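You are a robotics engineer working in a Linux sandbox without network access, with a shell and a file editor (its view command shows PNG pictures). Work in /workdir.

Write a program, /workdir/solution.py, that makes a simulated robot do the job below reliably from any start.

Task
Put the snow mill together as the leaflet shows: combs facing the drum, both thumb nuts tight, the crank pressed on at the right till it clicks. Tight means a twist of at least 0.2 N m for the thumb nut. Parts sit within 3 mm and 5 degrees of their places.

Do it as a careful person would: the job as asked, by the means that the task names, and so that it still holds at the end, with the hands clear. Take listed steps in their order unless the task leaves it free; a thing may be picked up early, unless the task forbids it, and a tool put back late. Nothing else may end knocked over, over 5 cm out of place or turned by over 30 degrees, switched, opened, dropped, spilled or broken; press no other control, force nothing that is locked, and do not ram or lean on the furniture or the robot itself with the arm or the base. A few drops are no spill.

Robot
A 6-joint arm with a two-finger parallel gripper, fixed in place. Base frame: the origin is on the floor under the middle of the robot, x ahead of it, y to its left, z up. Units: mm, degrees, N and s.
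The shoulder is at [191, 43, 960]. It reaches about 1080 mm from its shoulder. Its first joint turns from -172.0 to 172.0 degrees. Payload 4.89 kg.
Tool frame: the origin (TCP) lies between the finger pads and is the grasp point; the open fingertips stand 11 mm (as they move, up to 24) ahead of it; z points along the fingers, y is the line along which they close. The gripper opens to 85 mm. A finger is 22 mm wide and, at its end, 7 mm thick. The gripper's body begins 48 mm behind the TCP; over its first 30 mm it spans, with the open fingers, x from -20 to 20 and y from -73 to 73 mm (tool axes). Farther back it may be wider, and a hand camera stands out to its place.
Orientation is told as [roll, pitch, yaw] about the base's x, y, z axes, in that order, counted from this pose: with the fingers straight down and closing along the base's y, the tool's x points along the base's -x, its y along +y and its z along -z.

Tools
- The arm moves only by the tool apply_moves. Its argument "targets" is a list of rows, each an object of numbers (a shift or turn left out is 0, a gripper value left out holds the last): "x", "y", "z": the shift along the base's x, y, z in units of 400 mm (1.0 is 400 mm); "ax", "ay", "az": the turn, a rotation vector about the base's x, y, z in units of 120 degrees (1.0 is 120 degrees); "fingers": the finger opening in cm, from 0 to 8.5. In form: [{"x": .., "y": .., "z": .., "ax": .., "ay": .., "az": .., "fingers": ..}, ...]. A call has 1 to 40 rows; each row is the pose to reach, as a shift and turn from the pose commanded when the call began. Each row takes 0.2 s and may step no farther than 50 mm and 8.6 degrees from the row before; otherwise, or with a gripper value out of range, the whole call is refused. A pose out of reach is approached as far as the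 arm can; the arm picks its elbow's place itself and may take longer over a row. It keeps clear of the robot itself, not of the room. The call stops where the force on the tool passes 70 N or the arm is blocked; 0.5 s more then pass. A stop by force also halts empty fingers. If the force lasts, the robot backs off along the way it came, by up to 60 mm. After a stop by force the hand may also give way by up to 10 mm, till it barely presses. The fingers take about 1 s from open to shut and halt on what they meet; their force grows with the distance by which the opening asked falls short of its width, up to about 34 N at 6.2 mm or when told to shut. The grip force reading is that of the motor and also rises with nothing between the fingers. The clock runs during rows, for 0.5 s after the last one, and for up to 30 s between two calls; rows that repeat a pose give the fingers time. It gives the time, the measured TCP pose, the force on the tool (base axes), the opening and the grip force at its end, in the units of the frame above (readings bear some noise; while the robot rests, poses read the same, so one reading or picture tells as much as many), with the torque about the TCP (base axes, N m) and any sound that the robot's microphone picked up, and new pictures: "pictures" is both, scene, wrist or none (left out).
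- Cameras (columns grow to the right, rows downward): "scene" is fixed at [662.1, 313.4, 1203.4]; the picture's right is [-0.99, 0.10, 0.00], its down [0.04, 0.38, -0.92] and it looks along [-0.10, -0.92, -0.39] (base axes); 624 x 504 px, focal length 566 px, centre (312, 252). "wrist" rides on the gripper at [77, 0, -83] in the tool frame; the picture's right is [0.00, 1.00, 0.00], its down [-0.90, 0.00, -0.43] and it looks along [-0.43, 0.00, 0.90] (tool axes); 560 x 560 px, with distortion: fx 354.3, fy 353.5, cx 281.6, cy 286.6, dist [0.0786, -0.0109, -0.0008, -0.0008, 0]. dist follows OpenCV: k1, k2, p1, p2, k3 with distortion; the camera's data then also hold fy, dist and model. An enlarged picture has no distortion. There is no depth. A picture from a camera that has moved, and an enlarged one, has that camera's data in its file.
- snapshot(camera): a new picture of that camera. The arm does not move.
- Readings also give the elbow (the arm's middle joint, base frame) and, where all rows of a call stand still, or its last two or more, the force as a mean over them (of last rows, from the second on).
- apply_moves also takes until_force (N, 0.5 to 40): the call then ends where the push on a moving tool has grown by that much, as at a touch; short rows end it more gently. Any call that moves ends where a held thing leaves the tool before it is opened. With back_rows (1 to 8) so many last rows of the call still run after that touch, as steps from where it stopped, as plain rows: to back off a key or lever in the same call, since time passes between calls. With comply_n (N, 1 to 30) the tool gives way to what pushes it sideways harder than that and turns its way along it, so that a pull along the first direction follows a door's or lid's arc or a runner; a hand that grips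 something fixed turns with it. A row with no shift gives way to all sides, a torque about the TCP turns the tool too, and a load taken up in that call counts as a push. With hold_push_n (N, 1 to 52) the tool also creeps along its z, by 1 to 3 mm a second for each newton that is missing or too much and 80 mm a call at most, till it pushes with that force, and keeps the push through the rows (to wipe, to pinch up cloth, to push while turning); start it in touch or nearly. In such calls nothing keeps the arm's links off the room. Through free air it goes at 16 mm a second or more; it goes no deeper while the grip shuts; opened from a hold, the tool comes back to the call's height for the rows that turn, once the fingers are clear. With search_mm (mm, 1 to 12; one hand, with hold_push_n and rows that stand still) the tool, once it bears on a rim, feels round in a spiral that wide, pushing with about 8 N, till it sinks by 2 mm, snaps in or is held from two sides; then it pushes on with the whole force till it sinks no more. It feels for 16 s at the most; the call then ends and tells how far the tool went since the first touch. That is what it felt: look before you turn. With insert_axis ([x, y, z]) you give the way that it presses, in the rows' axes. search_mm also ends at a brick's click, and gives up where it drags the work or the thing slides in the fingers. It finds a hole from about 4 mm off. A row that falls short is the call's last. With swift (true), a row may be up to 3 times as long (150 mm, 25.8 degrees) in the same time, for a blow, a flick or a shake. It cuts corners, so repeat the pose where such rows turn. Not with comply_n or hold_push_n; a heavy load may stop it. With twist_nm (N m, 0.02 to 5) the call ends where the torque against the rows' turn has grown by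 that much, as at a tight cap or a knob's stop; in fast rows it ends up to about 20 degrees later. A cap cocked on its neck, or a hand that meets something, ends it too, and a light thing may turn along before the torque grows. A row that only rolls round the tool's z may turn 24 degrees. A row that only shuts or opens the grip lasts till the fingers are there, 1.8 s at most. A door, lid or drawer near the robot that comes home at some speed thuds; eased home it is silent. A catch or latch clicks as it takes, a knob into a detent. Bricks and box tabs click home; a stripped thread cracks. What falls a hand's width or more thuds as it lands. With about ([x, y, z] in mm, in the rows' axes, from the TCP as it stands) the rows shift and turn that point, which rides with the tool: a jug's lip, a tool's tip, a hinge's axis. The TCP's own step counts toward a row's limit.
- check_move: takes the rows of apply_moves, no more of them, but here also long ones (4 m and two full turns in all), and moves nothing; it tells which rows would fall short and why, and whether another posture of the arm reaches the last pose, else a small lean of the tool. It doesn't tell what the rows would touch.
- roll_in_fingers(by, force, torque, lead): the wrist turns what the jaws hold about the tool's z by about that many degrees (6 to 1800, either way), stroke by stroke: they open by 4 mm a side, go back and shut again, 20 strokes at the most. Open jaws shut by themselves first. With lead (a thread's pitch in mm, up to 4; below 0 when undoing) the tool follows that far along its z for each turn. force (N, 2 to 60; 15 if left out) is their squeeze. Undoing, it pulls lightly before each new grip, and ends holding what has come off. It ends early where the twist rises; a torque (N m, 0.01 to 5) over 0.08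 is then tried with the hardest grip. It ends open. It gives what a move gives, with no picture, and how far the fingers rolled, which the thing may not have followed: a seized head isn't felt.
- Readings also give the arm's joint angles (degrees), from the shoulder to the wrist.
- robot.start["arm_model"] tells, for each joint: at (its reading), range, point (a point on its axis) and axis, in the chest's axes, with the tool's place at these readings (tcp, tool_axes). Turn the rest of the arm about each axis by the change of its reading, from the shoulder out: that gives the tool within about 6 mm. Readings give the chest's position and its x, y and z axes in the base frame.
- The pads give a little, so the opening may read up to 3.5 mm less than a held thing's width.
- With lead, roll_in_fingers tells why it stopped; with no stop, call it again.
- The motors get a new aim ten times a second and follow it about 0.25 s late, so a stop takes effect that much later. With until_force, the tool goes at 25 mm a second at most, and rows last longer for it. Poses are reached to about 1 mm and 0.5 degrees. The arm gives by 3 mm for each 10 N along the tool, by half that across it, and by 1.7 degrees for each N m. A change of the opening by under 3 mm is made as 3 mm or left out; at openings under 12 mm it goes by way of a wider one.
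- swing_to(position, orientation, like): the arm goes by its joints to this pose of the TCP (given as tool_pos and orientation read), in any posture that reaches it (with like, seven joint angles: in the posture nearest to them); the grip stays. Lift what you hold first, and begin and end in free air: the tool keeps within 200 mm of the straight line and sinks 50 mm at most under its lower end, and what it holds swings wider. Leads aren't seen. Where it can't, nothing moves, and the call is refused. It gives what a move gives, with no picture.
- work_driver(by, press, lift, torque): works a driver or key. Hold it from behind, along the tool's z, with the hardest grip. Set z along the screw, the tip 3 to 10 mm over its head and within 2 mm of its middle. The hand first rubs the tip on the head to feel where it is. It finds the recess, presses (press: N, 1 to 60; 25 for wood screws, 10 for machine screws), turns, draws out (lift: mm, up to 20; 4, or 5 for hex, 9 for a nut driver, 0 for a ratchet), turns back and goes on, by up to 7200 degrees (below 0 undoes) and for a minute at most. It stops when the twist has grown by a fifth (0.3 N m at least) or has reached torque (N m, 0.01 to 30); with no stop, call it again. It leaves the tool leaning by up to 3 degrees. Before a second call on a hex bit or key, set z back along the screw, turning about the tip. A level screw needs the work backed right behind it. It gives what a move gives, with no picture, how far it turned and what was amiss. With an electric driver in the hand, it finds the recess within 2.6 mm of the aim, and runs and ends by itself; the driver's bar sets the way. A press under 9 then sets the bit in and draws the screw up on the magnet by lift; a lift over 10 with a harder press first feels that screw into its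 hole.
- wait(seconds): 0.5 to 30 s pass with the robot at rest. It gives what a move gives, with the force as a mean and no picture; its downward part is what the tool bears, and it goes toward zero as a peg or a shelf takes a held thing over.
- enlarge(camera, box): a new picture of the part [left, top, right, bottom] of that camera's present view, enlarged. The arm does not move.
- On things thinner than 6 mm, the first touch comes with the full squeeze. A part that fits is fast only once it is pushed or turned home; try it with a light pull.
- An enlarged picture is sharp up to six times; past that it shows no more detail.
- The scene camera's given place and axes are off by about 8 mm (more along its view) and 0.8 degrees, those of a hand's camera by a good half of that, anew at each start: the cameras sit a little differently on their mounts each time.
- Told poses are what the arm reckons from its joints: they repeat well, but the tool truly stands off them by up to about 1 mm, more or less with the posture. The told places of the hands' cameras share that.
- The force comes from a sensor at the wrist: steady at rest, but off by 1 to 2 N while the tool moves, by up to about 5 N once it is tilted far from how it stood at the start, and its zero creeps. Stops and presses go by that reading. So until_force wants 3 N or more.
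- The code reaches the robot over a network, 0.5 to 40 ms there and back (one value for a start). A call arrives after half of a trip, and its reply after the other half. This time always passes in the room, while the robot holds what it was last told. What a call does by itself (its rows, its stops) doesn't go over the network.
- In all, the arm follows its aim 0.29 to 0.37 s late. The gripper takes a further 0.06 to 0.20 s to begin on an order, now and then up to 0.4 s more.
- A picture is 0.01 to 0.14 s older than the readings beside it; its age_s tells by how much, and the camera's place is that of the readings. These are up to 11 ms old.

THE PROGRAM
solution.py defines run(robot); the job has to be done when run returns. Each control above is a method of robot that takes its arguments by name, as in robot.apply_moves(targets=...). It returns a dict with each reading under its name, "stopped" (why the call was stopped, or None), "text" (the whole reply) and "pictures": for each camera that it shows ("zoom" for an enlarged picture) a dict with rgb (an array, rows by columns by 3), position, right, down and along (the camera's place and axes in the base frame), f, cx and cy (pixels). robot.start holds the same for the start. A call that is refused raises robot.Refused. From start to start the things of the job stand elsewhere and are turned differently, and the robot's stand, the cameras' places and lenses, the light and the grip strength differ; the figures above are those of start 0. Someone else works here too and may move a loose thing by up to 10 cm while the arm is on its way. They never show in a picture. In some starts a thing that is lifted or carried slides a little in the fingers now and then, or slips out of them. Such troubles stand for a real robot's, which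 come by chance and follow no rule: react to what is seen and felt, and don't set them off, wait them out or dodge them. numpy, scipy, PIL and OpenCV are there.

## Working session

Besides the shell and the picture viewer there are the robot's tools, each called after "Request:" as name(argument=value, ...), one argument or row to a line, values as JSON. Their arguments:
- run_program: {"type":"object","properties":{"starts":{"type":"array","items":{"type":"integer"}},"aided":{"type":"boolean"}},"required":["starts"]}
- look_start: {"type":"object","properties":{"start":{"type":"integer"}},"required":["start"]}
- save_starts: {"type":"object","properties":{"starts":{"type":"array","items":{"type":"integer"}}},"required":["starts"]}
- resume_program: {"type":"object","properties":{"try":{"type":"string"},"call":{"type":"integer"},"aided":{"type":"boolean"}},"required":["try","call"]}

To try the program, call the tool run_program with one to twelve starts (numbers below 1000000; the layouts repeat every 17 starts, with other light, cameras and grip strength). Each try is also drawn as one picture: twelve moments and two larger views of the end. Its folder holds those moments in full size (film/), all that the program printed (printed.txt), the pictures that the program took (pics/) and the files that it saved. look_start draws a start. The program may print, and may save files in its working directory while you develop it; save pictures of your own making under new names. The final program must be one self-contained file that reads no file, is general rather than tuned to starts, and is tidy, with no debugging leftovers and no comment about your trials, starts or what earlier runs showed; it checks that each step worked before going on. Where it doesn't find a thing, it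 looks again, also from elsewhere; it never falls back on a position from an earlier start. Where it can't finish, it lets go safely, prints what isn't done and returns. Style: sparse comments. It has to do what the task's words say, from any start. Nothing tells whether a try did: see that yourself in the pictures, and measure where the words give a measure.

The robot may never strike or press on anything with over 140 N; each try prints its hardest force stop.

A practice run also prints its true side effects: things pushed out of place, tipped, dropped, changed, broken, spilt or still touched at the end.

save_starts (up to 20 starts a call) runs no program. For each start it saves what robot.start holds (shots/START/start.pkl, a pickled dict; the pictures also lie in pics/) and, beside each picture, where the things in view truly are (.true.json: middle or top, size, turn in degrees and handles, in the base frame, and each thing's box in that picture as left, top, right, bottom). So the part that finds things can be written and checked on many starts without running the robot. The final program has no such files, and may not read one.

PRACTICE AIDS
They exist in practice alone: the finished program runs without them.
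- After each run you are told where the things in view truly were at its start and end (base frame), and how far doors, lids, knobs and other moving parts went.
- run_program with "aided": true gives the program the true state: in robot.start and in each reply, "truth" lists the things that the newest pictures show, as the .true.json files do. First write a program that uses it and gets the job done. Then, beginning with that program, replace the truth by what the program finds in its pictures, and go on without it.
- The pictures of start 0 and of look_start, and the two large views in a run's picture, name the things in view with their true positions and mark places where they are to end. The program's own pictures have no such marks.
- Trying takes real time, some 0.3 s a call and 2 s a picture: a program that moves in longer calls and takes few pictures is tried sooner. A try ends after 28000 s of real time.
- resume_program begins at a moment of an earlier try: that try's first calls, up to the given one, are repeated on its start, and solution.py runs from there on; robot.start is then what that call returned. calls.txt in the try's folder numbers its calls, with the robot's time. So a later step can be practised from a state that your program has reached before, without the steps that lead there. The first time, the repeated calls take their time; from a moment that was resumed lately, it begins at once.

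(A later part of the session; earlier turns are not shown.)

```bash
cd /workdir && cat src/d_arm.py src/d_kinds.py src/b_models.py
```

```text
# ---------------------------------------------------------------- the arm

DOWN = pose(pitch=180)
MOUNT = pose(77, 0, -83, pitch=-25.5) @ pose(yaw=90)
MAST_SWING = -106.3  # past this angle of the first joint the forearm meets the robot's own mast

# spare: how far the arm is from full stretch, from full fold and from the mast
Posture = collections.namedtuple("Posture", "swing roll spare spine")


class Failed(Exception):
    """A step did not work out."""


def tilt(tool):
    return np.degrees(np.arccos(np.clip(-tool[2, 2], -1, 1)))


class Kinematics:
    """Closed-form reach of the arm with its elbow up and its wrist down."""

    def __init__(self, start):
        model = start["arm_model"]
        live = [k for k, (low, high) in enumerate(model["range"]) if high > low]
        points, axes = (np.array(model[key])[live] for key in ("point", "axis"))
        self.foot = points[0] + start["chest position"]
        self.offsets = (points - points[0]) @ axes[1]
        flat = points - self.offsets[:, None] * axes[1]
        self.upper, self.fore = np.linalg.norm(np.diff(flat[1:4], axis=0), axis=1)
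        self.wrist = (points[4] - points[5]) @ axes[4]
        self.hand = (model["tcp"] - points[4]) @ axes[5]

    def solve(self, T):
        x, z = T[:3, 0], T[:3, 2]
        knuckle = T[:3, 3] - self.hand * z
        w = knuckle - self.foot
        swing = np.arctan2(w[1], w[0]) - np.arcsin(min(1.0, self.offsets[4] / np.hypot(w[0], w[1])))
        across = np.array([-np.sin(swing), np.cos(swing), 0])
        inward = unit(cross(across, z))
        wrist = knuckle + self.wrist * inward
        span = wrist - self.foot - self.offsets[4] * across
        length = np.linalg.norm(span)
        along = min(self.upper, (length ** 2 + self.upper ** 2 - self.fore ** 2) / (2 * length))
        elbow = (along * span + np.sqrt(self.upper ** 2 - along ** 2) * cross(span, across)) / length
        spine = [self.foot + elbow, self.foot + span, self.foot + span - 25 * across, wrist,
                 wrist + 25 * inward, knuckle, knuckle - 25 * z, knuckle + 100 * z]
        mast = np.radians(MAST_SWING - 0.018 * max(0.0, length - 380))
        spare = np.array([self.upper + self.fore - length, length - 175, (swing - mast) * np.hypot(w[0], w[1])])
        roll = np.degrees(np.arctan2(cross(inward, x) @ z, inward @ x))
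        return Posture(np.degrees(swing), roll, spare, spine)

    def links(self, T):
        """Points along the middle of the forearm and the wrist."""
        spine = np.array(self.solve(T).spine)
        return np.linspace(spine[:-1], spine[1:], 9).reshape(-1, 3)

    def reaches(self, T, spare=2.0):
        posture = self.solve(T)
        return abs(posture.roll) < 174 and posture.spare.min() > spare

    def nearest(self, T):
        """The pose, shifted sideways as far as the arm needs to reach it."""
        for _ in range(8):
            far, near, mast = np.maximum(2.5 - self.solve(T).spare, 0)
            if max(far, near, mast) < 1:
                break
            out = unit((T[:3, 3] - self.foot) * [1, 1, 0])
            T = shifted(T, (near - far) * out + mast * cross([0, 0, 1], out))
        return T

    def split(self, T):
        """A pose as position, lean and heading, which blend without passing the wrist's stop."""
        axis = cross(T[:3, 2], [0, 0, 1])
        lean = unit(axis) * np.degrees(np.arctan2(np.linalg.norm(axis), -T[2, 2]))
        posture = self.solve(T)
        counted = posture.swing - posture.roll
        return np.r_[T[:3, 3], lean, counted + wrap(heading(twist(np.r_[0, 0, 0, -lean]) @ T @ DOWN) - counted)]

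    def line(self, A, B, step=40.0, turn=7.0):
        """Poses after A on the way to B."""
        a, b = self.split(A), self.split(B)
        count = max(1, int(np.ceil(max(np.linalg.norm((b - a)[:3]) / step, np.linalg.norm((b - a)[3:]) / turn))))
        return [twist(v[:6]) @ pose(yaw=v[6]) @ DOWN for v in np.linspace(a, b, count + 1)[1:]]

    def path(self, poses, step, turn=7.0):
        """The poses after the first, with more between them."""
        return [T for A, B in zip(poses, poses[1:]) for T in self.line(A, B, step, turn)]

    def effort(self, T):
        """How awkward a pose is."""
        posture = self.solve(T)
        return tilt(T) / 6 + (posture.roll / 150) ** 2 + max(0.0, 15 - posture.spare.min()) / 10


class Arm:
    """The robot's controls in terms of poses."""

    def __init__(self, robot):
        self.robot, self.kin, self.mount, self.sounds = robot, Kinematics(robot.start), MOUNT, ""
        self.note(robot.start)

    def note(self, reply):
        roll, pitch, yaw = reply["orientation"]
        self.tool = pose(*reply["tool_pos"], yaw, pitch, roll) @ DOWN
        self.reply, self.width, self.force = reply, reply["width"], np.array(reply["force"])
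        self.sounds += str(reply.get("heard") or "")
        return reply

    def rows(self, poses):
        rows, last = [], np.zeros(3)
        for T in poses:
            turn = untwist(T @ inv(self.tool))[3:]
            last = min(turn, turn - 360 * unit(turn), key=lambda v: np.linalg.norm(v - last))
            step = np.r_[(T[:3, 3] - self.tool[:3, 3]) / 400, last / 120]
            rows.append(dict(zip(("x", "y", "z", "ax", "ay", "az"), map(float, step))))
        return rows

    def can_pass(self, poses):
        """Asks the robot whether it can go through these poses, in turn."""
        poses = poses[::-1 - len(poses) // 32][::-1]
        try:
            rows = self.rows(self.kin.path([self.tool, *poses], 400, 80))
            return not self.robot.check_move(targets=rows).get("would fall short")
        except self.robot.Refused:
            return False

    def follow(self, poses, step=40.0, turn=7.0, **options):
        """Moves through the poses. Tells whether it went all the way."""
        path = self.kin.path([self.tool, *poses], step, turn)
        while path:
            count = 24 if any(gap(self.tool, T)[1] > 160 for T in path[:40]) else 40
            now, path = path[:count], path[count:]
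            if self.note(self.robot.apply_moves(targets=self.rows(now), **options))["stopped"]:
                return False
            if gap(self.tool, now[-1])[0] > 8:
                return False
            if path:
                path[:1] = self.kin.line(self.tool, path[0], 45, 7.5)
        return True

    def go(self, *poses, step=40.0):
        if not self.follow(poses, step):
            raise Failed("the arm stopped short: " + str(self.reply["stopped"] or "out of reach"))

    def feel(self, T, force=6.0, step=1.5):
        """Moves till something pushes back. Tells whether it arrived."""
        return self.follow([T], step, until_force=force)

    def settle(self, T, within=0.25):
        """Works off the play of the joints."""
        for _ in range(4):
            distance, angle = gap(self.tool, T)
            if distance < within and angle < within:
                return
            self.go(T)

    def grip(self, width):
        self.note(self.robot.apply_moves(targets=[{"fingers": float(np.clip(width, 0, OPEN)) / 10}] * 2))

    def rest(self, seconds=0.5):
        self.force = np.array(self.note(self.robot.wait(seconds=seconds))["mean force"])

    def picture(self, points=None):
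        """An enlarged picture of these points, or of all that the hand camera sees."""
        optics = self.robot.start["pictures"]["wrist"]
        size = np.array(optics["rgb"].shape[1::-1])
        corner, side = np.zeros(2), size.min()
        if points is not None:
            local = carry(inv(self.tool @ self.mount), points)
            pixels = local[:, :2] / np.maximum(local[:, 2:], 20) * optics["f"] + [optics["cx"], optics["cy"]]
            low, high = np.clip(pixels.min(0), 0, size), np.clip(pixels.max(0), 0, size)
            side = np.clip((high - low).max() * 1.08 + 12, size.min() / 6, size.min())
            corner = np.clip((low + high - side) / 2, 0, size - side)
        box = [int(v) for v in (*corner, *(corner + side))]
        picture = self.robot.enlarge(camera="wrist", box=box)["pictures"]["zoom"]
        return View(picture, self.tool @ self.mount, self.tool, self.width)


# ---------------------------------------------------------------- parts and grasps

# hold: the part's pose in the tool frame
Grasp = collections.namedtuple("Grasp", "hold width cost")
ROUND = 45, 65, 90, 115, 135, 160, 180


def turns(step, axis="yaw"):
    return [pose(**{axis: angle}) for angle in range(0, 360, step)]


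def pinch(at, width, depths, yaw=0.0, leans=(0, 12, 24, 36), cost=0.0, flipped=0.0):
    """Grasps from above that close along y turned by yaw, the fingertips so deep past the given point."""
    return [Grasp(inv(pose(*at, yaw + flip) @ pose(pitch=lean) @ DOWN @ pose(z=depth - fingertip(width))), width,
                  cost + extra + 1.5 * rank)
            for rank, depth in enumerate(depths) for flip, extra in ((0, 0), (180, flipped))
            for lean in sorted({*leans, *(-a for a in leans)})]


def resting(model, *attitudes):
    """The poses of a model that lies on the table at each (pitch, roll)."""
    poses = [pose(pitch=pitch, roll=roll) for pitch, roll in attitudes]
    return [raised(T, -carry(T, model.corners)[:, 2].min()) for T in poses]


def top_and_bottom(height, leans):
    """Grasps that close on the top and the bottom of a part that lies on its side."""
    return [g._replace(hold=g.hold @ pose(roll=90)) for g in pinch((0, -height / 2, 0), height, [3], 0, leans, 10)]


def block_grasps(height):
    """Grasps that move a fallen bearing or keeper, or turn it over."""
    return (pinch((0, 0, height / 2), 19.2, [3, 0], 90, ROUND, 9) + pinch((0, 0, height / 2), 32, [3, 0], 0, ROUND, 9)
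            + top_and_bottom(height, (0, 25, 65, 90)))


class Kind:
    """A sort of part. Twins are the turns that leave it the same, mimics those that nearly do.
    Fallen are the other ways it can lie, from the nearest to upright on.
    Its mark is the piece that tells it from look-alikes, by its colour or by its outline beside the body."""

    def __init__(self, name, model, count, grasps=(), twins=(np.eye(4),), mimics=(), period=360,
                 lying=np.eye(4), fallen=(), mark=None, body=None, colour=None, sure=0.4):
        self.name, self.model, self.count, self.grasps = name, model, count, grasps
        self.twins, self.mimics, self.period = twins, mimics, period
        self.lying, self.fallen = lying, fallen
        self.mark, self.body, self.colour, self.sure = mark or model, body, colour, sure


class Part:
    def __init__(self, kind, T):
        self.kind, self.pose, self.seated = kind, T, False


HOPPERS = Kind("hopper", HOPPER, 1, pinch((0, 0, 40), 78, [8], 90) + pinch((0, 0, 40), 78, [8], cost=1),
               turns(180), period=180, sure=0.5)
LIDS = Kind("lid", LID, 1, [g for yaw in range(0, 90, 15) for g in pinch((0, 0, 22), 21.6, [6], yaw)],
            turns(90), period=90, mark=Model(LID.solids[2:]), colour=dark, sure=0.62)
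DRAWERS = Kind("drawer", DRAWER, 1,
               pinch((0, -57.5, 33), 12, [12, 6], -90, flipped=20) + pinch((0, -63, 36), 12, [6], -90, cost=3, flipped=20)
               + [g for yaw in (90, 180, 270)
                  for g in pinch(carry(pose(yaw=yaw), (0, -42.6, 45)), 2.8, [9], yaw, (0, 15, 30), 15)],
               mimics=turns(90)[1:], mark=Model(DRAWER.solids[1:]), body=Model(DRAWER.solids[:1]), sure=0.55)
SCREENS = Kind("screen", SCREEN, 1, pinch((0, -58.5, 13), 11.2, [8, 5], -90, flipped=20), mimics=turns(90)[1:],
               mark=Model(SCREEN.solids[2:]), colour=dark, sure=0.55)
RESTS = Kind("drum rest", REST, 1, twins=turns(180), period=180, sure=0.42)
DRUMS = Kind("drum", DRUM, 1, pinch((0, 0, 0), 71, [-5.7], 90, [0]), turns(12, "roll"), turns(180)[1:],
             lying=pose(z=17), mark=Model([rod(5, 59, 77, axis=0)]), colour=brassy, sure=0.3)
CRANKS = Kind("crank", CRANK, 1,
              pinch((12, 30.6, 0), 82.8, [4.5], 180, [0], flipped=20)
              + pinch((3.5, 0, 0), 22, [5], 180, (0, 10), 12) + pinch((19.6, 32, 0), 5, [5], 90, (0, 12), 12),
              lying=pose(0, 0, 10.6, 0, -2.35, -1.1), mark=Model(CRANK.solids[2:3]), colour=dark, sure=0.44)
COMBS = Kind("comb", COMB, 2,
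             pinch((0, 0, 55), 4, [4, 1], 0, (0, 10, 20))
             + pinch((0, 10.5, 14), 46, [0], 90, (45, 65, 90, 115), 9) + pinch((0, 0, 25), 79, [4], 90, (45, 55, 85, 110), 9),
             mimics=turns(180)[1:], fallen=resting(COMB, (0, 90), (0, -110.6), (0, -90)), sure=0.4)
NUTS = Kind("thumb nut", NUT, 2,
            pinch((0, 0, 15), 27.2, [4], 0, (0, 4, 8, 16, 30)) + pinch((0, 0, 12.4), 27.2, [4, -1], 0, ROUND, 9)
            + top_and_bottom(19, [0]),
            turns(15), period=8, fallen=[pose(z=12.6, roll=90), pose(z=19, roll=180)], colour=brassy, sure=0.58)
BEARINGS = Kind("bearing", BEARING, 2,
                pinch((0, 0, 9), 19.2, [4, 1], 90) + pinch((0, 0, 9), 32, [4, 1], cost=5) + block_grasps(16),
                turns(180), period=180, fallen=resting(BEARING, (90, 0), (0, 90), (0, 180)), colour=brassy, sure=0.42)
KEEPERS = Kind("keeper", KEEPER, 2,
               pinch((0, 0, 15), 19.2, [1, 0], 90) + pinch((0, 0, 15), 32, [4], cost=5) + block_grasps(19.4),
               turns(180), period=180, fallen=resting(KEEPER, (90, 0), (0, 90), (0, 180)), colour=dark, sure=0.38)
KINDS = HOPPERS, LIDS, DRAWERS, SCREENS, RESTS, DRUMS, CRANKS, COMBS, NUTS, BEARINGS, KEEPERS


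# ---------------------------------------------------------------- the kit
# Each part is drawn as it sits in the mill: x to the right, y to the back, z up.

TABLE = 740.0
SIDES = (1, -1)
OPEN = 85.0
STUD = np.array([38.2, 78.4])


def mill_shape():
    parts = [box(-74, 74, -94, 63.8, 0, 5.8, weight=0.5), box(-46.7, 46.7, 44.7, 49.5, 5.8, 72, weight=0.5)]
    for s in SIDES:
        parts += [box(-40.2, 40.2, s * 34, s * 46, 70.7, 120), box(s * 40.2, s * 52.1, -46, 46, 70.7, 84),
                  box(s * 46.7, s * 53.7, -49.5, 49.5, 5.8, 72, weight=0.5),
                  box(s * 25.8, s * 50.7, s * 46, s * 90.5, 109.3, 120, weight=0.4),
                  rod(2.95, 120, 134.6, s * STUD), box(s * 41, s * 46, -62.1, 44.7, 60.7, 66.4, weight=0.5)]
        for t in SIDES:
            parts += [box(s * 40.2, s * 52.1, t * 12.7, t * 46, 84, 120),
                      box(s * 36.2, s * 40.2, t * 24.6, t * 28.4, 70.7, 116.9, weight=0.3)]
    return Model(parts, 2.5)


def block_shape(height, groove_up):
    """A bearing or a keeper: an H that straddles the wall, with a groove for the shaft."""
    def level(outline):
        return [(y, z if groove_up else height - z) for y, z in outline]

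    def wing(t, y):
        return [(t * 5.4, 0), (t * (y - 1), 0), (t * y, 1), (t * y, height - 1),
                (t * (y - 1), height), (t * 5.4, height)]

    floor = height - (5.25 if groove_up else 4.3)
    parts = [Prism(level([(-2.7, 0), (2.7, 0), (2.7, floor), (-2.7, floor)]), -9.6, 9.6, 0)]
    for t in SIDES:
        parts += [Prism(level([(t * 2.7, 0), (t * 5.4, 0), (t * 5.4, floor + 2.6), (t * 2.7, floor)]), -9.6, 9.6, 0),
                  Prism(wing(t, 12.1), -6.6, 6.6, 0)]
        parts += [Prism(wing(t, 16), s * 6.6, s * 9.6, 0) for s in SIDES]
    return Model(parts, 1.0)


def comb_shape():
    tooth = [(2, 0), (17, 0), (17, 19.9), (2, 35.9)]
    return Model([box(-39.5, 39.5, -2, 2, 0, 41), box(-12, 12, -2, 2, 41, 59.9)]
                 + [Prism(tooth, x - 2, x + 2, 0) for x in (-21, -7, 7, 21)], 1.5)


def hopper_shape():
    parts = []
    for s in SIDES:
        parts += [box(-39, 39, s * 36.3, s * 39, 3.4, 49.7), box(s * 36.3, s * 39, -36.3, 36.3, 3.4, 49.7),
                  box(s * 36.3, s * 56.2, -46, 46, 0, 3.4), box(-36.3, 36.3, s * 36.3, s * 46, 0, 3.4),
                  box(s * 25.1, s * 51.2, s * 46, s * 91.3, 0, 3.4), rod(4, 0, 3.4, s * STUD, hollow=True)]
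    return Model(parts, 2.5)


def drum_shape():
    return Model([rod(5, -59.4, 77.3, axis=0), rod(11, -35.5, 35.5, axis=0)]
                 + [rod(16.5, x - 2, x + 2, axis=0, weight=0.15) for x in (-28, -14, 0, 14, 28)], 1.5)


def rest_shape():
    parts = [box(-56, 56, -20, 20, 0, 5)]
    for s in SIDES:
        parts += [box(s * 41.3, s * 51.1, -6.2, 6.2, 5, 28)]
        parts += [box(s * 41.3, s * 51.1, t * 6.2, t * 18, 5, 35) for t in SIDES]
    return Model(parts)


MILL = mill_shape()
TOWER = Model(MILL.solids[1:], 20)
BEARING = block_shape(16.0, True)
KEEPER = block_shape(19.4, False)
COMB = comb_shape()
HOPPER = hopper_shape()
DRUM = drum_shape()
REST = rest_shape()
DRAWER = Model([Prism(bevelled(-44, 44, -44, 44, 4), 0, 51.6, smooth=True),
                Prism(bevelled(-41.2, 41.2, -41.2, 41.2, 3), 0, 51.6, hollow=True),
                box(-6, 6, -63.6, -44, 13.3, 44.8, weight=0.6)], 2.5)
SCREEN = Model([box(-44.4, 44.4, -44.4, 44.4, 0, 2.7), box(-19.9, 19.9, -54.5, -44.4, 0, 2.7),
                box(-5.6, 5.6, -68.5, -48.6, 0, 21.7, weight=0.5)], 2.5)
NUT = Model([rod(13.6, 5.8, 19), rod(8, 0, 5.8, weight=0), rod(3.3, 0, 19, hollow=True, weight=2)], 1.0)
LID = Model([box(-41, 41, -41, 41, 8.4, 11), box(-35, 35, -35, 35, 0, 8.4, weight=0.3),
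             rod(10.8, 11, 31.5, weight=0.5)], 2.5)
CRANK = Model([rod(11, 0, 23, axis=0), box(17.1, 22.1, 0, 71.8, -6.8, 6.8),
               rod(10.9, 29, 56.5, (64.6, 0), 0, weight=0.4), rod(6.5, 22.1, 59.5, (64.6, 0), 0, weight=0)], 1.5)
LEAFLET = Model([Prism([(0, 0), (164.5, 262.5), (165.5, 262), (1, -0.5)], -209.5, 209.5, 0)], 6.0)


def fingertip(width):
    """How far the fingertips stand ahead of the TCP at this opening."""
    return np.sqrt(57.15 ** 2 - (width / 2 - 5.25) ** 2) - 32.9


@functools.lru_cache(maxsize=None)
def gripper_shape(width):
    y, tip = width / 2, fingertip(width)
    elbow = (58 + 0.14 * width, -68 - 0.27 * width)
    pad = [(-11, tip - 37.5), (11, tip - 37.5), (11, tip - 2.7), (8.5, tip), (-8.5, tip), (-11, tip - 2.7)]
    parts = [box(-20, 20, -42, 42, -100, -48, weight=0), rod(39, -200, -100, weight=0),
             box(-58, -30, -15, 15, -126, -81, weight=0),
             Prism([(38, -135), (98, -116), (88, -82), (64, -93), (38, -118)], -15, 15, 1, weight=0, clear=True)]
    for s in SIDES:
        link = [(y - 1, tip - 37.5), (y + 16, tip - 36), (y + 33, tip - 46), (elbow[0] + 6, elbow[1]),
                (elbow[0], elbow[1] - 8), (8, -80)]
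        parts += [Prism(pad, s * y, s * (y + 6.6), 1),
                  box(-8, 8, s * (y + 6.6), s * (y + 13.5), tip - 38, tip - 6.5, weight=0),
                  Prism([(s * a, b) for a, b in link], -19.5, 19.5, 0, weight=0)]
    return Model(parts, 3.0)


def gripper(width):
    return gripper_shape(round(min(float(width), OPEN) * 5) / 5)
```

```bash
cd /workdir && cat src/a_geom.py src/c_vision.py
```

```text
"""Assembles the snow mill. Lengths are in mm, angles in degrees, poses are 4x4 matrices."""
import collections
import functools
import itertools

import cv2
import numpy as np
from scipy import ndimage, optimize
from scipy.spatial.transform import Rotation


# ---------------------------------------------------------------- geometry

def pose(x=0.0, y=0.0, z=0.0, yaw=0.0, pitch=0.0, roll=0.0):
    T = np.eye(4)
    T[:3, :3] = Rotation.from_euler("xyz", [roll, pitch, yaw], degrees=True).as_matrix()
    T[:3, 3] = x, y, z
    return T


def twist(v):
    """Pose from a shift and a rotation vector."""
    T = np.eye(4)
    T[:3, :3] = cv2.Rodrigues(np.radians(np.asarray(v[3:6], float)))[0]
    T[:3, 3] = v[:3]
    return T


def untwist(T):
    return np.r_[T[:3, 3], Rotation.from_matrix(T[:3, :3]).as_rotvec(degrees=True)]


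def inv(T):
    return np.linalg.inv(T)


def carry(T, points):
    return np.asarray(points, float) @ T[:3, :3].T + T[:3, 3]


def shifted(T, shift):
    T = T.copy()
    T[:3, 3] += shift
    return T


def unit(v):
    return v / np.maximum(np.linalg.norm(v, axis=-1, keepdims=True), 1e-9)


def cross(a, b):
    return np.array([a[1] * b[2] - a[2] * b[1], a[2] * b[0] - a[0] * b[2], a[0] * b[1] - a[1] * b[0]])


def wrap(angle):
    return (angle + 180.0) % 360.0 - 180.0


def heading(T):
    return np.degrees(np.arctan2(T[1, 0], T[0, 0]))


def raised(T, height):
    return shifted(T, [0, 0, height])


def gap(A, B):
    """Distance and angle between two poses."""
    v = untwist(inv(A) @ B)
    return np.linalg.norm(v[:3]), np.linalg.norm(v[3:])


class Prism:
    """A convex outline drawn out along an axis. A hollow one is edges only, a clear one hides nothing."""

    def __init__(self, outline, low, high, axis=2, smooth=False, hollow=False, clear=False, weight=1.0):
        self.smooth, self.hollow, self.clear, self.weight = smooth, hollow, clear, weight
        o = np.array(outline, float)
        after = np.roll(o, -1, 0)
        if np.sum(o[:, 0] * after[:, 1] - o[:, 1] * after[:, 0]) < 0:
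            o = o[::-1]
        axes = np.delete(np.eye(3), axis, 0)
        side = unit(np.roll(o, -1, 0) - o)
        low, high = sorted((low, high))
        self.up = np.eye(3)[axis]
        self.sides = np.c_[side[:, 1], -side[:, 0]] @ axes
        self.foot, self.top = o @ axes + self.up * low, o @ axes + self.up * high
        self.corners = np.vstack([self.foot, self.top])
        self.normals = np.vstack([self.sides, self.up, -self.up])
        self.offsets = np.r_[np.sum(self.sides * self.foot, 1), high, -low]

    def edges(self):
        """Each edge's ends, the normals of its faces, and whether it shows in outline only."""
        for k in range(len(self.foot)):
            yield self.top[k], self.top[(k + 1) % len(self.foot)], self.sides[k], self.up, False
            if not self.hollow:
                yield self.foot[k], self.foot[(k + 1) % len(self.foot)], self.sides[k], -self.up, False
                yield self.foot[k], self.top[k], self.sides[k - 1], self.sides[k], self.smooth

    def distance(self, points):
        """A lower bound of each point's distance, negative inside."""
        return np.max(points @ self.normals.T - self.offsets, axis=1)


def box(x0, x1, y0, y1, z0, z1, **kind):
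    return Prism([(x0, y0), (x1, y0), (x1, y1), (x0, y1)], z0, z1, **kind)


def rod(radius, low, high, at=(0, 0), axis=2, **kind):
    a = np.arange(24) * np.pi / 12
    return Prism(np.c_[np.cos(a), np.sin(a)] * radius * 1.005 + at, low, high, axis, smooth=True, **kind)


def bevelled(x0, x1, y0, y1, c):
    return [(x0 + c, y0), (x1 - c, y0), (x1, y0 + c), (x1, y1 - c),
            (x1 - c, y1), (x0 + c, y1), (x0, y1 - c), (x0, y0 + c)]


class Model:
    """A union of prisms, with points sampled along its edges."""

    def __init__(self, prisms, step=2.0):
        self.solids = [p for p in prisms if not p.hollow]
        self.corners = np.vstack([p.corners for p in prisms])
        self.low, self.high = self.corners.min(0), self.corners.max(0)
        self.middle = (self.low + self.high) / 2
        self.radius = np.linalg.norm(self.corners - self.middle, axis=1).max()
        rows = []
        for prism in prisms:
            for a, b, n1, n2, soft in prism.edges():
                length = np.linalg.norm(b - a)
                count = max(1, int(length / step))
                at = (np.arange(count)[:, None] + 0.5) / count
                rest = np.r_[(b - a) / length, n1, n2, soft, prism.hollow, prism.weight * length / count]
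                rows.append(np.c_[a + at * (b - a), np.tile(rest, (count, 1))])
        rows = np.vstack(rows)
        self.frame = np.vstack([rows[:, :3], self.corners, [s.corners.mean(0) for s in self.solids]])
        p, n1, n2 = rows[:, 0:3], rows[:, 6:9], rows[:, 9:12]
        filled = sum(self.distance(p + 0.2 * unit(d)) < 0 for d in (n1 - n2, n2 - n1, n1 + n2))
        rows = rows[((filled % 2 == 0) | (rows[:, 13] > 0)) & (rows[:, 14] > 0)]
        self.points, self.tangents, self.n1, self.n2 = (rows[:, k:k + 3] for k in (0, 3, 6, 9))
        self.soft, self.weights = rows[:, 12] > 0, rows[:, 14]

    def distance(self, points):
        return np.min([s.distance(points) for s in self.solids], axis=0)

    def nearness(self, points, limit):
        """How near the points come, told up to the limit."""
        points = points[np.all((points > self.low - limit) & (points < self.high + limit), axis=1)]
        return min(limit, self.distance(points).min()) if len(points) else limit

    def hides(self, points, eye, slack=-0.12):
        """Which points are hidden from the eye, both in the model's frame."""
        hidden = np.zeros(len(points), bool)
        rays, reach = unit(eye - points), np.linalg.norm(eye - points, axis=1)
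        for s in (s for s in self.solids if not s.clear):
            rate = rays @ s.normals.T
            t = (s.offsets + slack - points @ s.normals.T) / np.where(np.abs(rate) < 1e-9, 1e-9, rate)
            enter = np.where(rate <= -1e-9, t, 0).max(1)
            leave = np.where(rate > -1e-9, t, np.inf).min(1)
            hidden |= np.maximum(enter, 0) < np.minimum(leave, reach)
        return hidden

    def showing(self, eye):
        """Indices of the edge points that the eye sees."""
        rays = unit(eye - self.points)
        a, b = np.sum(rays * self.n1, 1), np.sum(rays * self.n2, 1)
        index = np.flatnonzero(np.where(self.soft, a * b <= 0, np.maximum(a, b) > 0))
        return index[~self.hides(self.points[index], eye)]


def clearance(a, A, b, B, limit):
    """The room between two placed models, told up to the limit."""
    if np.linalg.norm(carry(A, a.middle) - carry(B, b.middle)) > a.radius + b.radius + limit:
        return limit
    T = inv(B) @ A
    return a.nearness(carry(inv(T), b.frame), b.nearness(carry(T, a.frame), limit))


# ---------------------------------------------------------------- vision

class View:
    """An undistorted picture, with the camera's pose and, for the hand camera, the tool's."""

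    def __init__(self, picture, camera, tool=None, width=None):
        self.rgb = np.ascontiguousarray(picture["rgb"])
        self.f, self.centre = picture["f"], np.array([picture["cx"], picture["cy"]]) - 0.5
        self.camera, self.tool, self.width = camera, tool, width
        self.size = np.array(self.rgb.shape[1::-1])
        self.image = cv2.GaussianBlur(self.rgb.astype(np.float32), (0, 0), 0.8)
        steps = np.linalg.norm(np.diff(self.image, axis=1), axis=2)
        self.grain, self.fields = max(0.6, float(np.median(steps[steps > 0.05]))), {}

    def project(self, local):
        return local[..., :2] / np.maximum(local[..., 2:], 1.0) * self.f + self.centre

    def pixel(self, points):
        return self.project(carry(inv(self.camera), points))

    def inside(self, pixels, border=4):
        return np.all((pixels >= border) & (pixels < self.size - border - 1), axis=-1)

    def shows(self, model, T):
        return self.inside(self.pixel(carry(T, model.frame[::16]))).any()

    def hand(self):
        return [] if self.tool is None else [(gripper(self.width), self.tool)]

    def mask(self, things):
        """The pixels that these (model, pose) pairs cover."""
        mask = np.zeros(self.rgb.shape[:2], np.uint8)
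        for model, T in things:
            for solid in model.solids:
                local = carry(inv(self.camera) @ T, solid.corners)
                if local[:, 2].min() > 8:
                    cv2.fillConvexPoly(mask, cv2.convexHull(np.int32(self.project(local).round())), 1)
        return mask

    def field(self, shrink, blur):
        """The direction field, in hundredths."""
        if (shrink, blur) not in self.fields:
            small = cv2.resize(self.image, None, fx=1 / shrink, fy=1 / shrink, interpolation=cv2.INTER_AREA)
            if shrink > 1:
                small = cv2.GaussianBlur(small, (0, 0), 0.7)
            field = cv2.resize(direction_field(small, 2.5 * self.grain, blur), tuple(self.size))
            self.fields[shrink, blur] = np.int8(np.round(100 * field))
        return self.fields[shrink, blur]

    def nearest_edges(self, pixels, normals, radius):
        """For each pixel, the offset along its normal to the likeliest edge, and that edge's weight."""
        stride = 0.5 if radius < 8 else 1.0
        offsets = np.arange(-radius - 2, radius + 2.01, stride)
        along = normals[:, ::-1] * [-1, 1]
        at = (pixels[:, None, None] + offsets[:, None, None] * normals[:, None, None]
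              + np.arange(-2, 3)[:, None] * along[:, None, None]).reshape(len(pixels), -1, 2)
        strip = cv2.remap(self.image, at.astype(np.float32), None, cv2.INTER_LINEAR, borderMode=cv2.BORDER_REPLICATE)
        strip = strip.reshape(len(pixels), len(offsets), 5, 3).mean(2)
        slope = np.linalg.norm(strip[:, 2:] - strip[:, :-2], axis=2) / (2 * stride)
        left, mid, right, offsets = slope[:, :-2], slope[:, 1:-1], slope[:, 2:], offsets[2:-2]
        strength = mid / (mid + 5 * self.grain) * ((mid > left) & (mid >= right) & (mid > 1.6 * self.grain))
        best = np.arange(len(pixels)), np.argmax(strength * np.exp(-1.4 * (offsets / radius) ** 2), axis=1)
        bend = np.minimum(left[best] - 2 * mid[best] + right[best], -1e-6)
        return offsets[best[1]] + np.clip(0.5 * (left - right)[best] / bend, -1, 1) * stride, strength[best]


def direction_field(image, floor, blur):
    """Edge directions as doubled-angle vectors, near 1 long on any clear edge."""
    gx, gy = (cv2.Sobel(image, cv2.CV_32F, k, 1 - k, scale=0.125) for k in (1, 0))
    xx, yy, xy = (cv2.transform(a * b, np.ones((1, 3))) for a, b in ((gx, gx), (gy, gy), (gx, gy)))
    return cv2.GaussianBlur(np.dstack([xx - yy, 2 * xy]) / (xx + yy + floor ** 2)[..., None], (0, 0), blur)


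class Outline:
    """The edges of a model that a view should show, given the things that may hide them."""

    def __init__(self, view, model, T, others=(), hand=True, border=4):
        eye = view.camera[:3, 3]
        index = model.showing(carry(inv(T), eye))
        world = carry(T, model.points[index])
        keep = view.inside(view.pixel(world), border)
        keep &= np.abs(np.sum(unit(eye - world) * (model.tangents[index] @ T[:3, :3].T), 1)) < 0.97
        sight = unit(carry(T, model.middle) - eye)
        for other, O in list(others) + (view.hand() if hand else []):
            if np.linalg.norm(cross(carry(O, other.middle) - eye, sight)) < other.radius + model.radius:
                keep[keep] = ~other.hides(carry(inv(O), world[keep]), carry(inv(O), eye), slack=0.2)
        index = index[keep]
        self.view, self.points = view, model.points[index]
        self.tangents, self.weights = model.tangents[index], model.weights[index]
        self.scale = view.f / np.linalg.norm(carry(T, model.middle) - eye)

    def project(self, local, pick=slice(None)):
        """Pixels and edge normals for one model-to-camera transform, or for a stack of them."""
        turn, shift = np.swapaxes(local[..., :3, :3], -1, -2), local[..., None, :3, 3]
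        pixels = self.view.project(self.points[pick] @ turn + shift)
        ahead = self.view.project((self.points[pick] + 0.1 * self.tangents[pick]) @ turn + shift)
        return pixels, unit(ahead - pixels)[..., ::-1] * [-1, 1]

    def match(self, poses, blur):
        """Weighted sum of the edge evidence for each of a stack of poses."""
        pick = slice(None, None, 1 + len(self.points) // 160)
        pixels, n = self.project(inv(self.view.camera) @ poses, pick)
        col, row = np.moveaxis(np.clip(pixels.round().astype(int), 0, self.view.size - 1), -1, 0)
        shrink = max(1, round(self.scale / 2.2))
        field = self.view.field(shrink, max(0.7, round(blur * self.scale / shrink * 2) / 2))[row, col] / 100
        evidence = field[..., 0] * (n[..., 0] ** 2 - n[..., 1] ** 2) + field[..., 1] * 2 * n[..., 0] * n[..., 1]
        return evidence * self.view.inside(pixels) @ self.weights[pick] * pick.step


def grid(*axes):
    """Twists on a grid; each axis is (index, reach, step)."""
    twists = np.zeros((1, 6))
    for index, reach, step in axes:
        values = np.arange(-round(reach / step), round(reach / step) + 1) * step
        twists = (twists[:, None] + values[:, None] * np.eye(6)[index]).reshape(-1, 6)
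    stack = np.tile(np.eye(4), (len(twists), 1, 1))
    stack[:, :3, :3] = Rotation.from_rotvec(twists[:, 3:], degrees=True).as_matrix()
    stack[:, :3, 3] = twists[:, :3]
    return stack


def best_match(views, model, T, poses, others=(), blur=0.5):
    """The pose near T that the pictures bear out best, and its score."""
    outlines = [o for o in (Outline(v, model, T, others) for v in views if v.shows(model, T)) if len(o.points)]
    if not outlines:
        return T, 0.0
    seen = max(sum(o.weights.sum() for o in outlines), 0.12 * model.weights.sum())
    scores = sum(o.match(poses, blur) for o in outlines) / seen
    return poses[np.argmax(scores)], float(scores.max())


def adjust(outlines, place, sigma, reaches):
    """Robust least squares on edge distances. place(x) gives each outline's model-to-camera transform."""
    sigma = np.maximum(np.array(sigma, float), 1e-4)
    x, support = np.zeros(len(sigma)), 0.0
    live = [k for k, o in enumerate(outlines) if len(o.points)]
    for reach in reaches if live else ():
        now, nudged = place(x), [place(x + 0.01 * e) for e in np.eye(len(x))]
        rows = []
        for k in live:
            o = outlines[k]
            pixels, normals = o.project(now[k])
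            radius = int(reach * o.scale + 2)
            miss, strength = o.view.nearest_edges(pixels, normals, radius)
            moved = o.project(np.array([n[k] for n in nudged]))[0]
            slopes = np.sum((moved - pixels) * normals, 2).T / 0.01
            noise = np.full(len(miss), 0.5 + 0.08 * o.scale)
            rows.append(np.c_[miss, strength, o.weights, noise, np.full(len(miss), radius), slopes])
        rows = np.vstack(rows)
        (miss, strength, length, noise, radius), J = rows[:, :5].T, rows[:, 5:]
        step = np.zeros(len(x))
        for k in range(7):
            error = miss - J @ step
            w = strength * length / 6 / noise ** 2 / (1 + (error / np.maximum(noise, radius / (1.5 + k))) ** 2) ** 2
            step = np.linalg.solve(J.T @ (J * w[:, None]) + np.diag(sigma ** -2), J.T @ (w * miss) - x / sigma ** 2)
        x = x + step
        support = np.sum(length * ((np.abs(miss - J @ step) < 1.5 * noise) & (strength > 0))) / length.sum()
    return x, float(support)


def refine(views, model, T, sigma, others=(), reaches=(1.5, 0.8, 0.4, 0.2), axes=None):
    """Fits a model's pose. sigma gives its freedom along and about the axes (default: level, at its middle)."""
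    if axes is None:
        axes = pose(*carry(T, model.middle))
    rest, views = inv(axes) @ T, [v for v in views if v.shows(model, T)]
    outlines = [Outline(v, model, T, others) for v in views]
    eyes = [inv(v.camera) @ axes for v in views]
    x, support = adjust(outlines, lambda x: [e @ twist(x) @ rest for e in eyes], sigma, reaches)
    return axes @ twist(x) @ rest, support


class TableMap:
    """Pictures laid onto level planes over a patch of the table, for finding shapes at any place and turn."""

    STEP, BINS, MARGIN = 2.0, 12, 60

    def __init__(self, views, origin, xs, ys, others=()):
        self.views, self.origin, self.corner = views, origin, np.array([xs[0], ys[0]])
        self.size = tuple(int(2 * (high - low) / self.STEP) for low, high in (xs, ys))
        self.clear = [1 - cv2.dilate(v.mask(list(others) + v.hand()), np.ones((7, 7))) for v in views]
        self.levels = {}

    def laid(self, height):
        """Each picture on the plane at this height, with a mask of where it shows that plane."""
        for view, clear in zip(self.views, self.clear):
            A = inv(view.camera) @ self.origin @ pose(*self.corner, height)
            K = np.array([[view.f, 0, view.centre[0]], [0, view.f, view.centre[1]], [0, 0, 1]])
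            H = K @ np.c_[A[:3, :2] * self.STEP / 2, A[:3, 3]]
            size, flags = self.size, cv2.WARP_INVERSE_MAP | cv2.INTER_LINEAR
            seen = cv2.erode(cv2.warpPerspective(clear, H, size, flags=flags), np.ones((5, 5)))
            yield view, cv2.warpPerspective(view.image, H, size, flags=flags), seen.astype(np.float32)

    def level(self, height):
        if height not in self.levels:
            total, count = 0.0, 0.35
            for view, image, seen in self.laid(height):
                total = total + direction_field(image, 3.5 * view.grain, 0.8)[::2, ::2] * seen[::2, ::2, None]
                count = count + seen[::2, ::2]
            field = np.pad(total / count[..., None], ((self.MARGIN,) * 2,) * 2 + ((0, 0),))
            angles = np.arange(self.BINS) * 2 * np.pi / self.BINS
            self.levels[height] = [np.int8(field @ np.float32([np.cos(a), np.sin(a)]) * 100) for a in angles]
        return self.levels[height]

    def find(self, model, lying, period, count):
        """The likeliest poses of a model that lies as given and looks the same after each period of turn."""
        index = model.showing(carry(inv(lying), [0.3, 0.2, 3000]))
        points, along = carry(lying, model.points[index]), model.tangents[index] @ lying[:3, :3].T
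        share = np.cumsum(model.weights[index] * (np.hypot(*along[:, :2].T) > 0.6))
        pick = np.searchsorted(share, (np.arange(90) + 0.5) / 90 * share[-1])
        points, along = points[pick], along[pick]
        centre = carry(lying, model.middle) * [1, 1, 0]
        planes = [self.level(int(round(z / 4)) * 4) for z in points[:, 2]]
        rows, cols = np.array(planes[0][0].shape) - 2 * self.MARGIN
        yaws = np.linspace(0, period, int(np.ceil(period / np.clip(170 / model.radius, 2.5, 8))), endpoint=False)
        peaks = []
        for sector in np.array_split(yaws, max(1, period // 90)):
            best, turn = np.full((rows, cols), -30000, np.int16), np.zeros((rows, cols), np.float32)
            for yaw in sector:
                cells = np.int32(np.round(carry(pose(yaw=yaw), points - centre)[:, :2] / self.STEP)) + self.MARGIN
                bins = np.round((np.degrees(np.arctan2(along[:, 1], along[:, 0])) + yaw + 90) / 180 * self.BINS)
                score = np.zeros((rows, cols), np.int16)
                for plane, (c, r), b in zip(planes, cells, np.int32(bins) % self.BINS):
                    score += plane[b][r:r + rows, c:c + cols]
                turn[score > best] = yaw
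                best = np.maximum(best, score)
            r, c = np.nonzero((best == ndimage.maximum_filter(best, 7)) & (best > 700))
            peaks += zip(best[r, c], self.corner[0] + self.STEP * c, self.corner[1] + self.STEP * r, turn[r, c])
        return [self.origin @ pose(x, y, 0, yaw) @ pose(*-centre) @ lying
                for _, x, y, yaw in sorted(peaks, reverse=True)[:count]]


def teal(rgb):
    hue, saturation, value = np.moveaxis(cv2.cvtColor(cv2.GaussianBlur(rgb, (0, 0), 1), cv2.COLOR_RGB2HSV), -1, 0)
    return (hue > 76) & (hue < 100) & (saturation > 75) & (value > 14)


def colours(views, model, T, others=()):
    """A placed model's pixels, and how bright each is beside what lies around the model."""
    pixels, shades = [np.zeros((0, 3))], [np.zeros(0)]
    for view in views:
        own, hidden = view.mask([(model, T)]), view.mask(view.hand())
        ring = cv2.dilate(own, np.ones((31, 31))) > (own | hidden)
        for other, O in others:
            if np.linalg.norm(carry(O, other.middle) - view.camera[:3, 3]) < np.linalg.norm((T - view.camera)[:3, 3]):
                hidden |= view.mask([(other, O)])
        if ring.any():
            pixels.append(view.image[own > hidden])
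            shades.append(pixels[-1].sum(1) / (np.percentile(view.image[ring].sum(1), 70) + 1))
    return np.vstack(pixels), np.concatenate(shades)


def brassy(pixels, _):
    _, green, blue = pixels[pixels.min(1) < 235].T
    return np.sum((green - blue) / (green + blue + 20) > 0.19) / (len(green) + 1)


def dark(pixels, shades):
    return np.sum(shades < 0.62) / (len(shades) + 1) - brassy(pixels, shades)


def around(model, T, poses):
    """T moved by each of these motions about the model's middle."""
    middle = pose(*carry(T, model.middle))
    return middle @ poses @ inv(middle) @ T


def propped(views, model, T, others):
    """The pose near T of a part that may lie askew on something."""
    for search, blur in ((grid((0, 4, 2), (1, 4, 2), (2, 10, 2)), 1.2), (grid((3, 20, 4), (4, 20, 4), (5, 8, 4)), 1.0),
                         (grid((0, 2, 1), (1, 2, 1), (2, 3, 1)), 0.8), (grid((3, 6, 2), (4, 6, 2), (5, 4, 2)), 0.6)):
        T = best_match(views, model, T, around(model, T, search), others, blur)[0]
    return refine(views, model, T, [1.5, 1.5, 2, 3, 3, 3], others)[0]


def sighting(view, model, T):
    """Where a model stands by this one picture, however the camera may be off."""
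    axes = shifted(view.camera, carry(T, model.middle) - view.camera[:3, 3])
    for search, blur in ((grid((0, 16, 2), (1, 16, 2), (2, 16, 4)), 1.5),
                         (grid((0, 2, 1), (1, 2, 1), (2, 4, 2), (5, 2, 1)), 0.6)):
        T = best_match([view], model, T, axes @ search @ inv(axes) @ T, blur=blur)[0]
    return refine([view], model, T, [2, 2, 3, 0.8, 0.8, 0.8], reaches=(2, 1.5, 1, 0.6, 0.3), axes=axes)


def calibration(views, pads, mill, mount):
    """The mill's pose and the hand camera's mount that suit pictures of the mill and of the finger pads."""
    def remount(mount):
        for view in views + pads:
            view.camera = view.tool @ mount

    def misfit(x):
        goal = carry(mill @ twist(x[6:]), marks)
        misses = [(carry(tool @ mount @ twist(x[:6]) @ T, marks) - goal) * support ** 2 for tool, T, support in seen]
        return np.r_[np.ravel(misses), x / [4, 4, 4, 0.8, 0.8, 0.8, 8, 8, 10, 0.12, 0.12, 1.5]]

    def place(x):
        eye, moved = inv(mount @ twist(x[:6])), mill @ twist(x[6:12])
        return ([eye @ inv(view.tool) @ shifted(moved, play) for view, play in zip(views, x[13:].reshape(-1, 3))]
                + [eye @ np.diag([1, 1 + x[12] / 100, 1, 1])] * len(pads))

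    def pad_outlines():
        return [Outline(view, gripper(view.width), view.tool, hand=False) for view in pads]

    marks = MILL.corners[::25]
    seen = [(view.tool, inv(view.camera) @ T, support) for view in views for T, support in [sighting(view, MILL, mill)]]
    x = optimize.least_squares(misfit, np.zeros(12), loss="soft_l1").x
    mount, mill = mount @ twist(x[:6]), mill @ twist(x[6:])
    remount(mount)
    # Turning about the vertical leaves the camera's height open: the pads settle it.
    lifts = grid((2, 16, 0.5))
    lift = lifts[np.argmax(sum(o.match(o.view.tool @ lifts, 0.4) for o in pad_outlines()))]
    mount, mill = inv(lift) @ mount, lift @ mill
    for reaches in ((1.5, 1, 0.7), (0.7, 0.4, 0.2)):
        remount(mount)
        sigma = [2, 2, 2, 0.5, 0.5, 0.5, 2, 2, 2, 0.1, 0.1, 0.5, 0.5] + [0.2] * 3 * len(views)
        x, support = adjust([Outline(view, MILL, mill) for view in views] + pad_outlines(), place, sigma, reaches)
        mount, mill = mount @ twist(x[:6]), mill @ twist(x[6:12])
    return mill, mount, support
```

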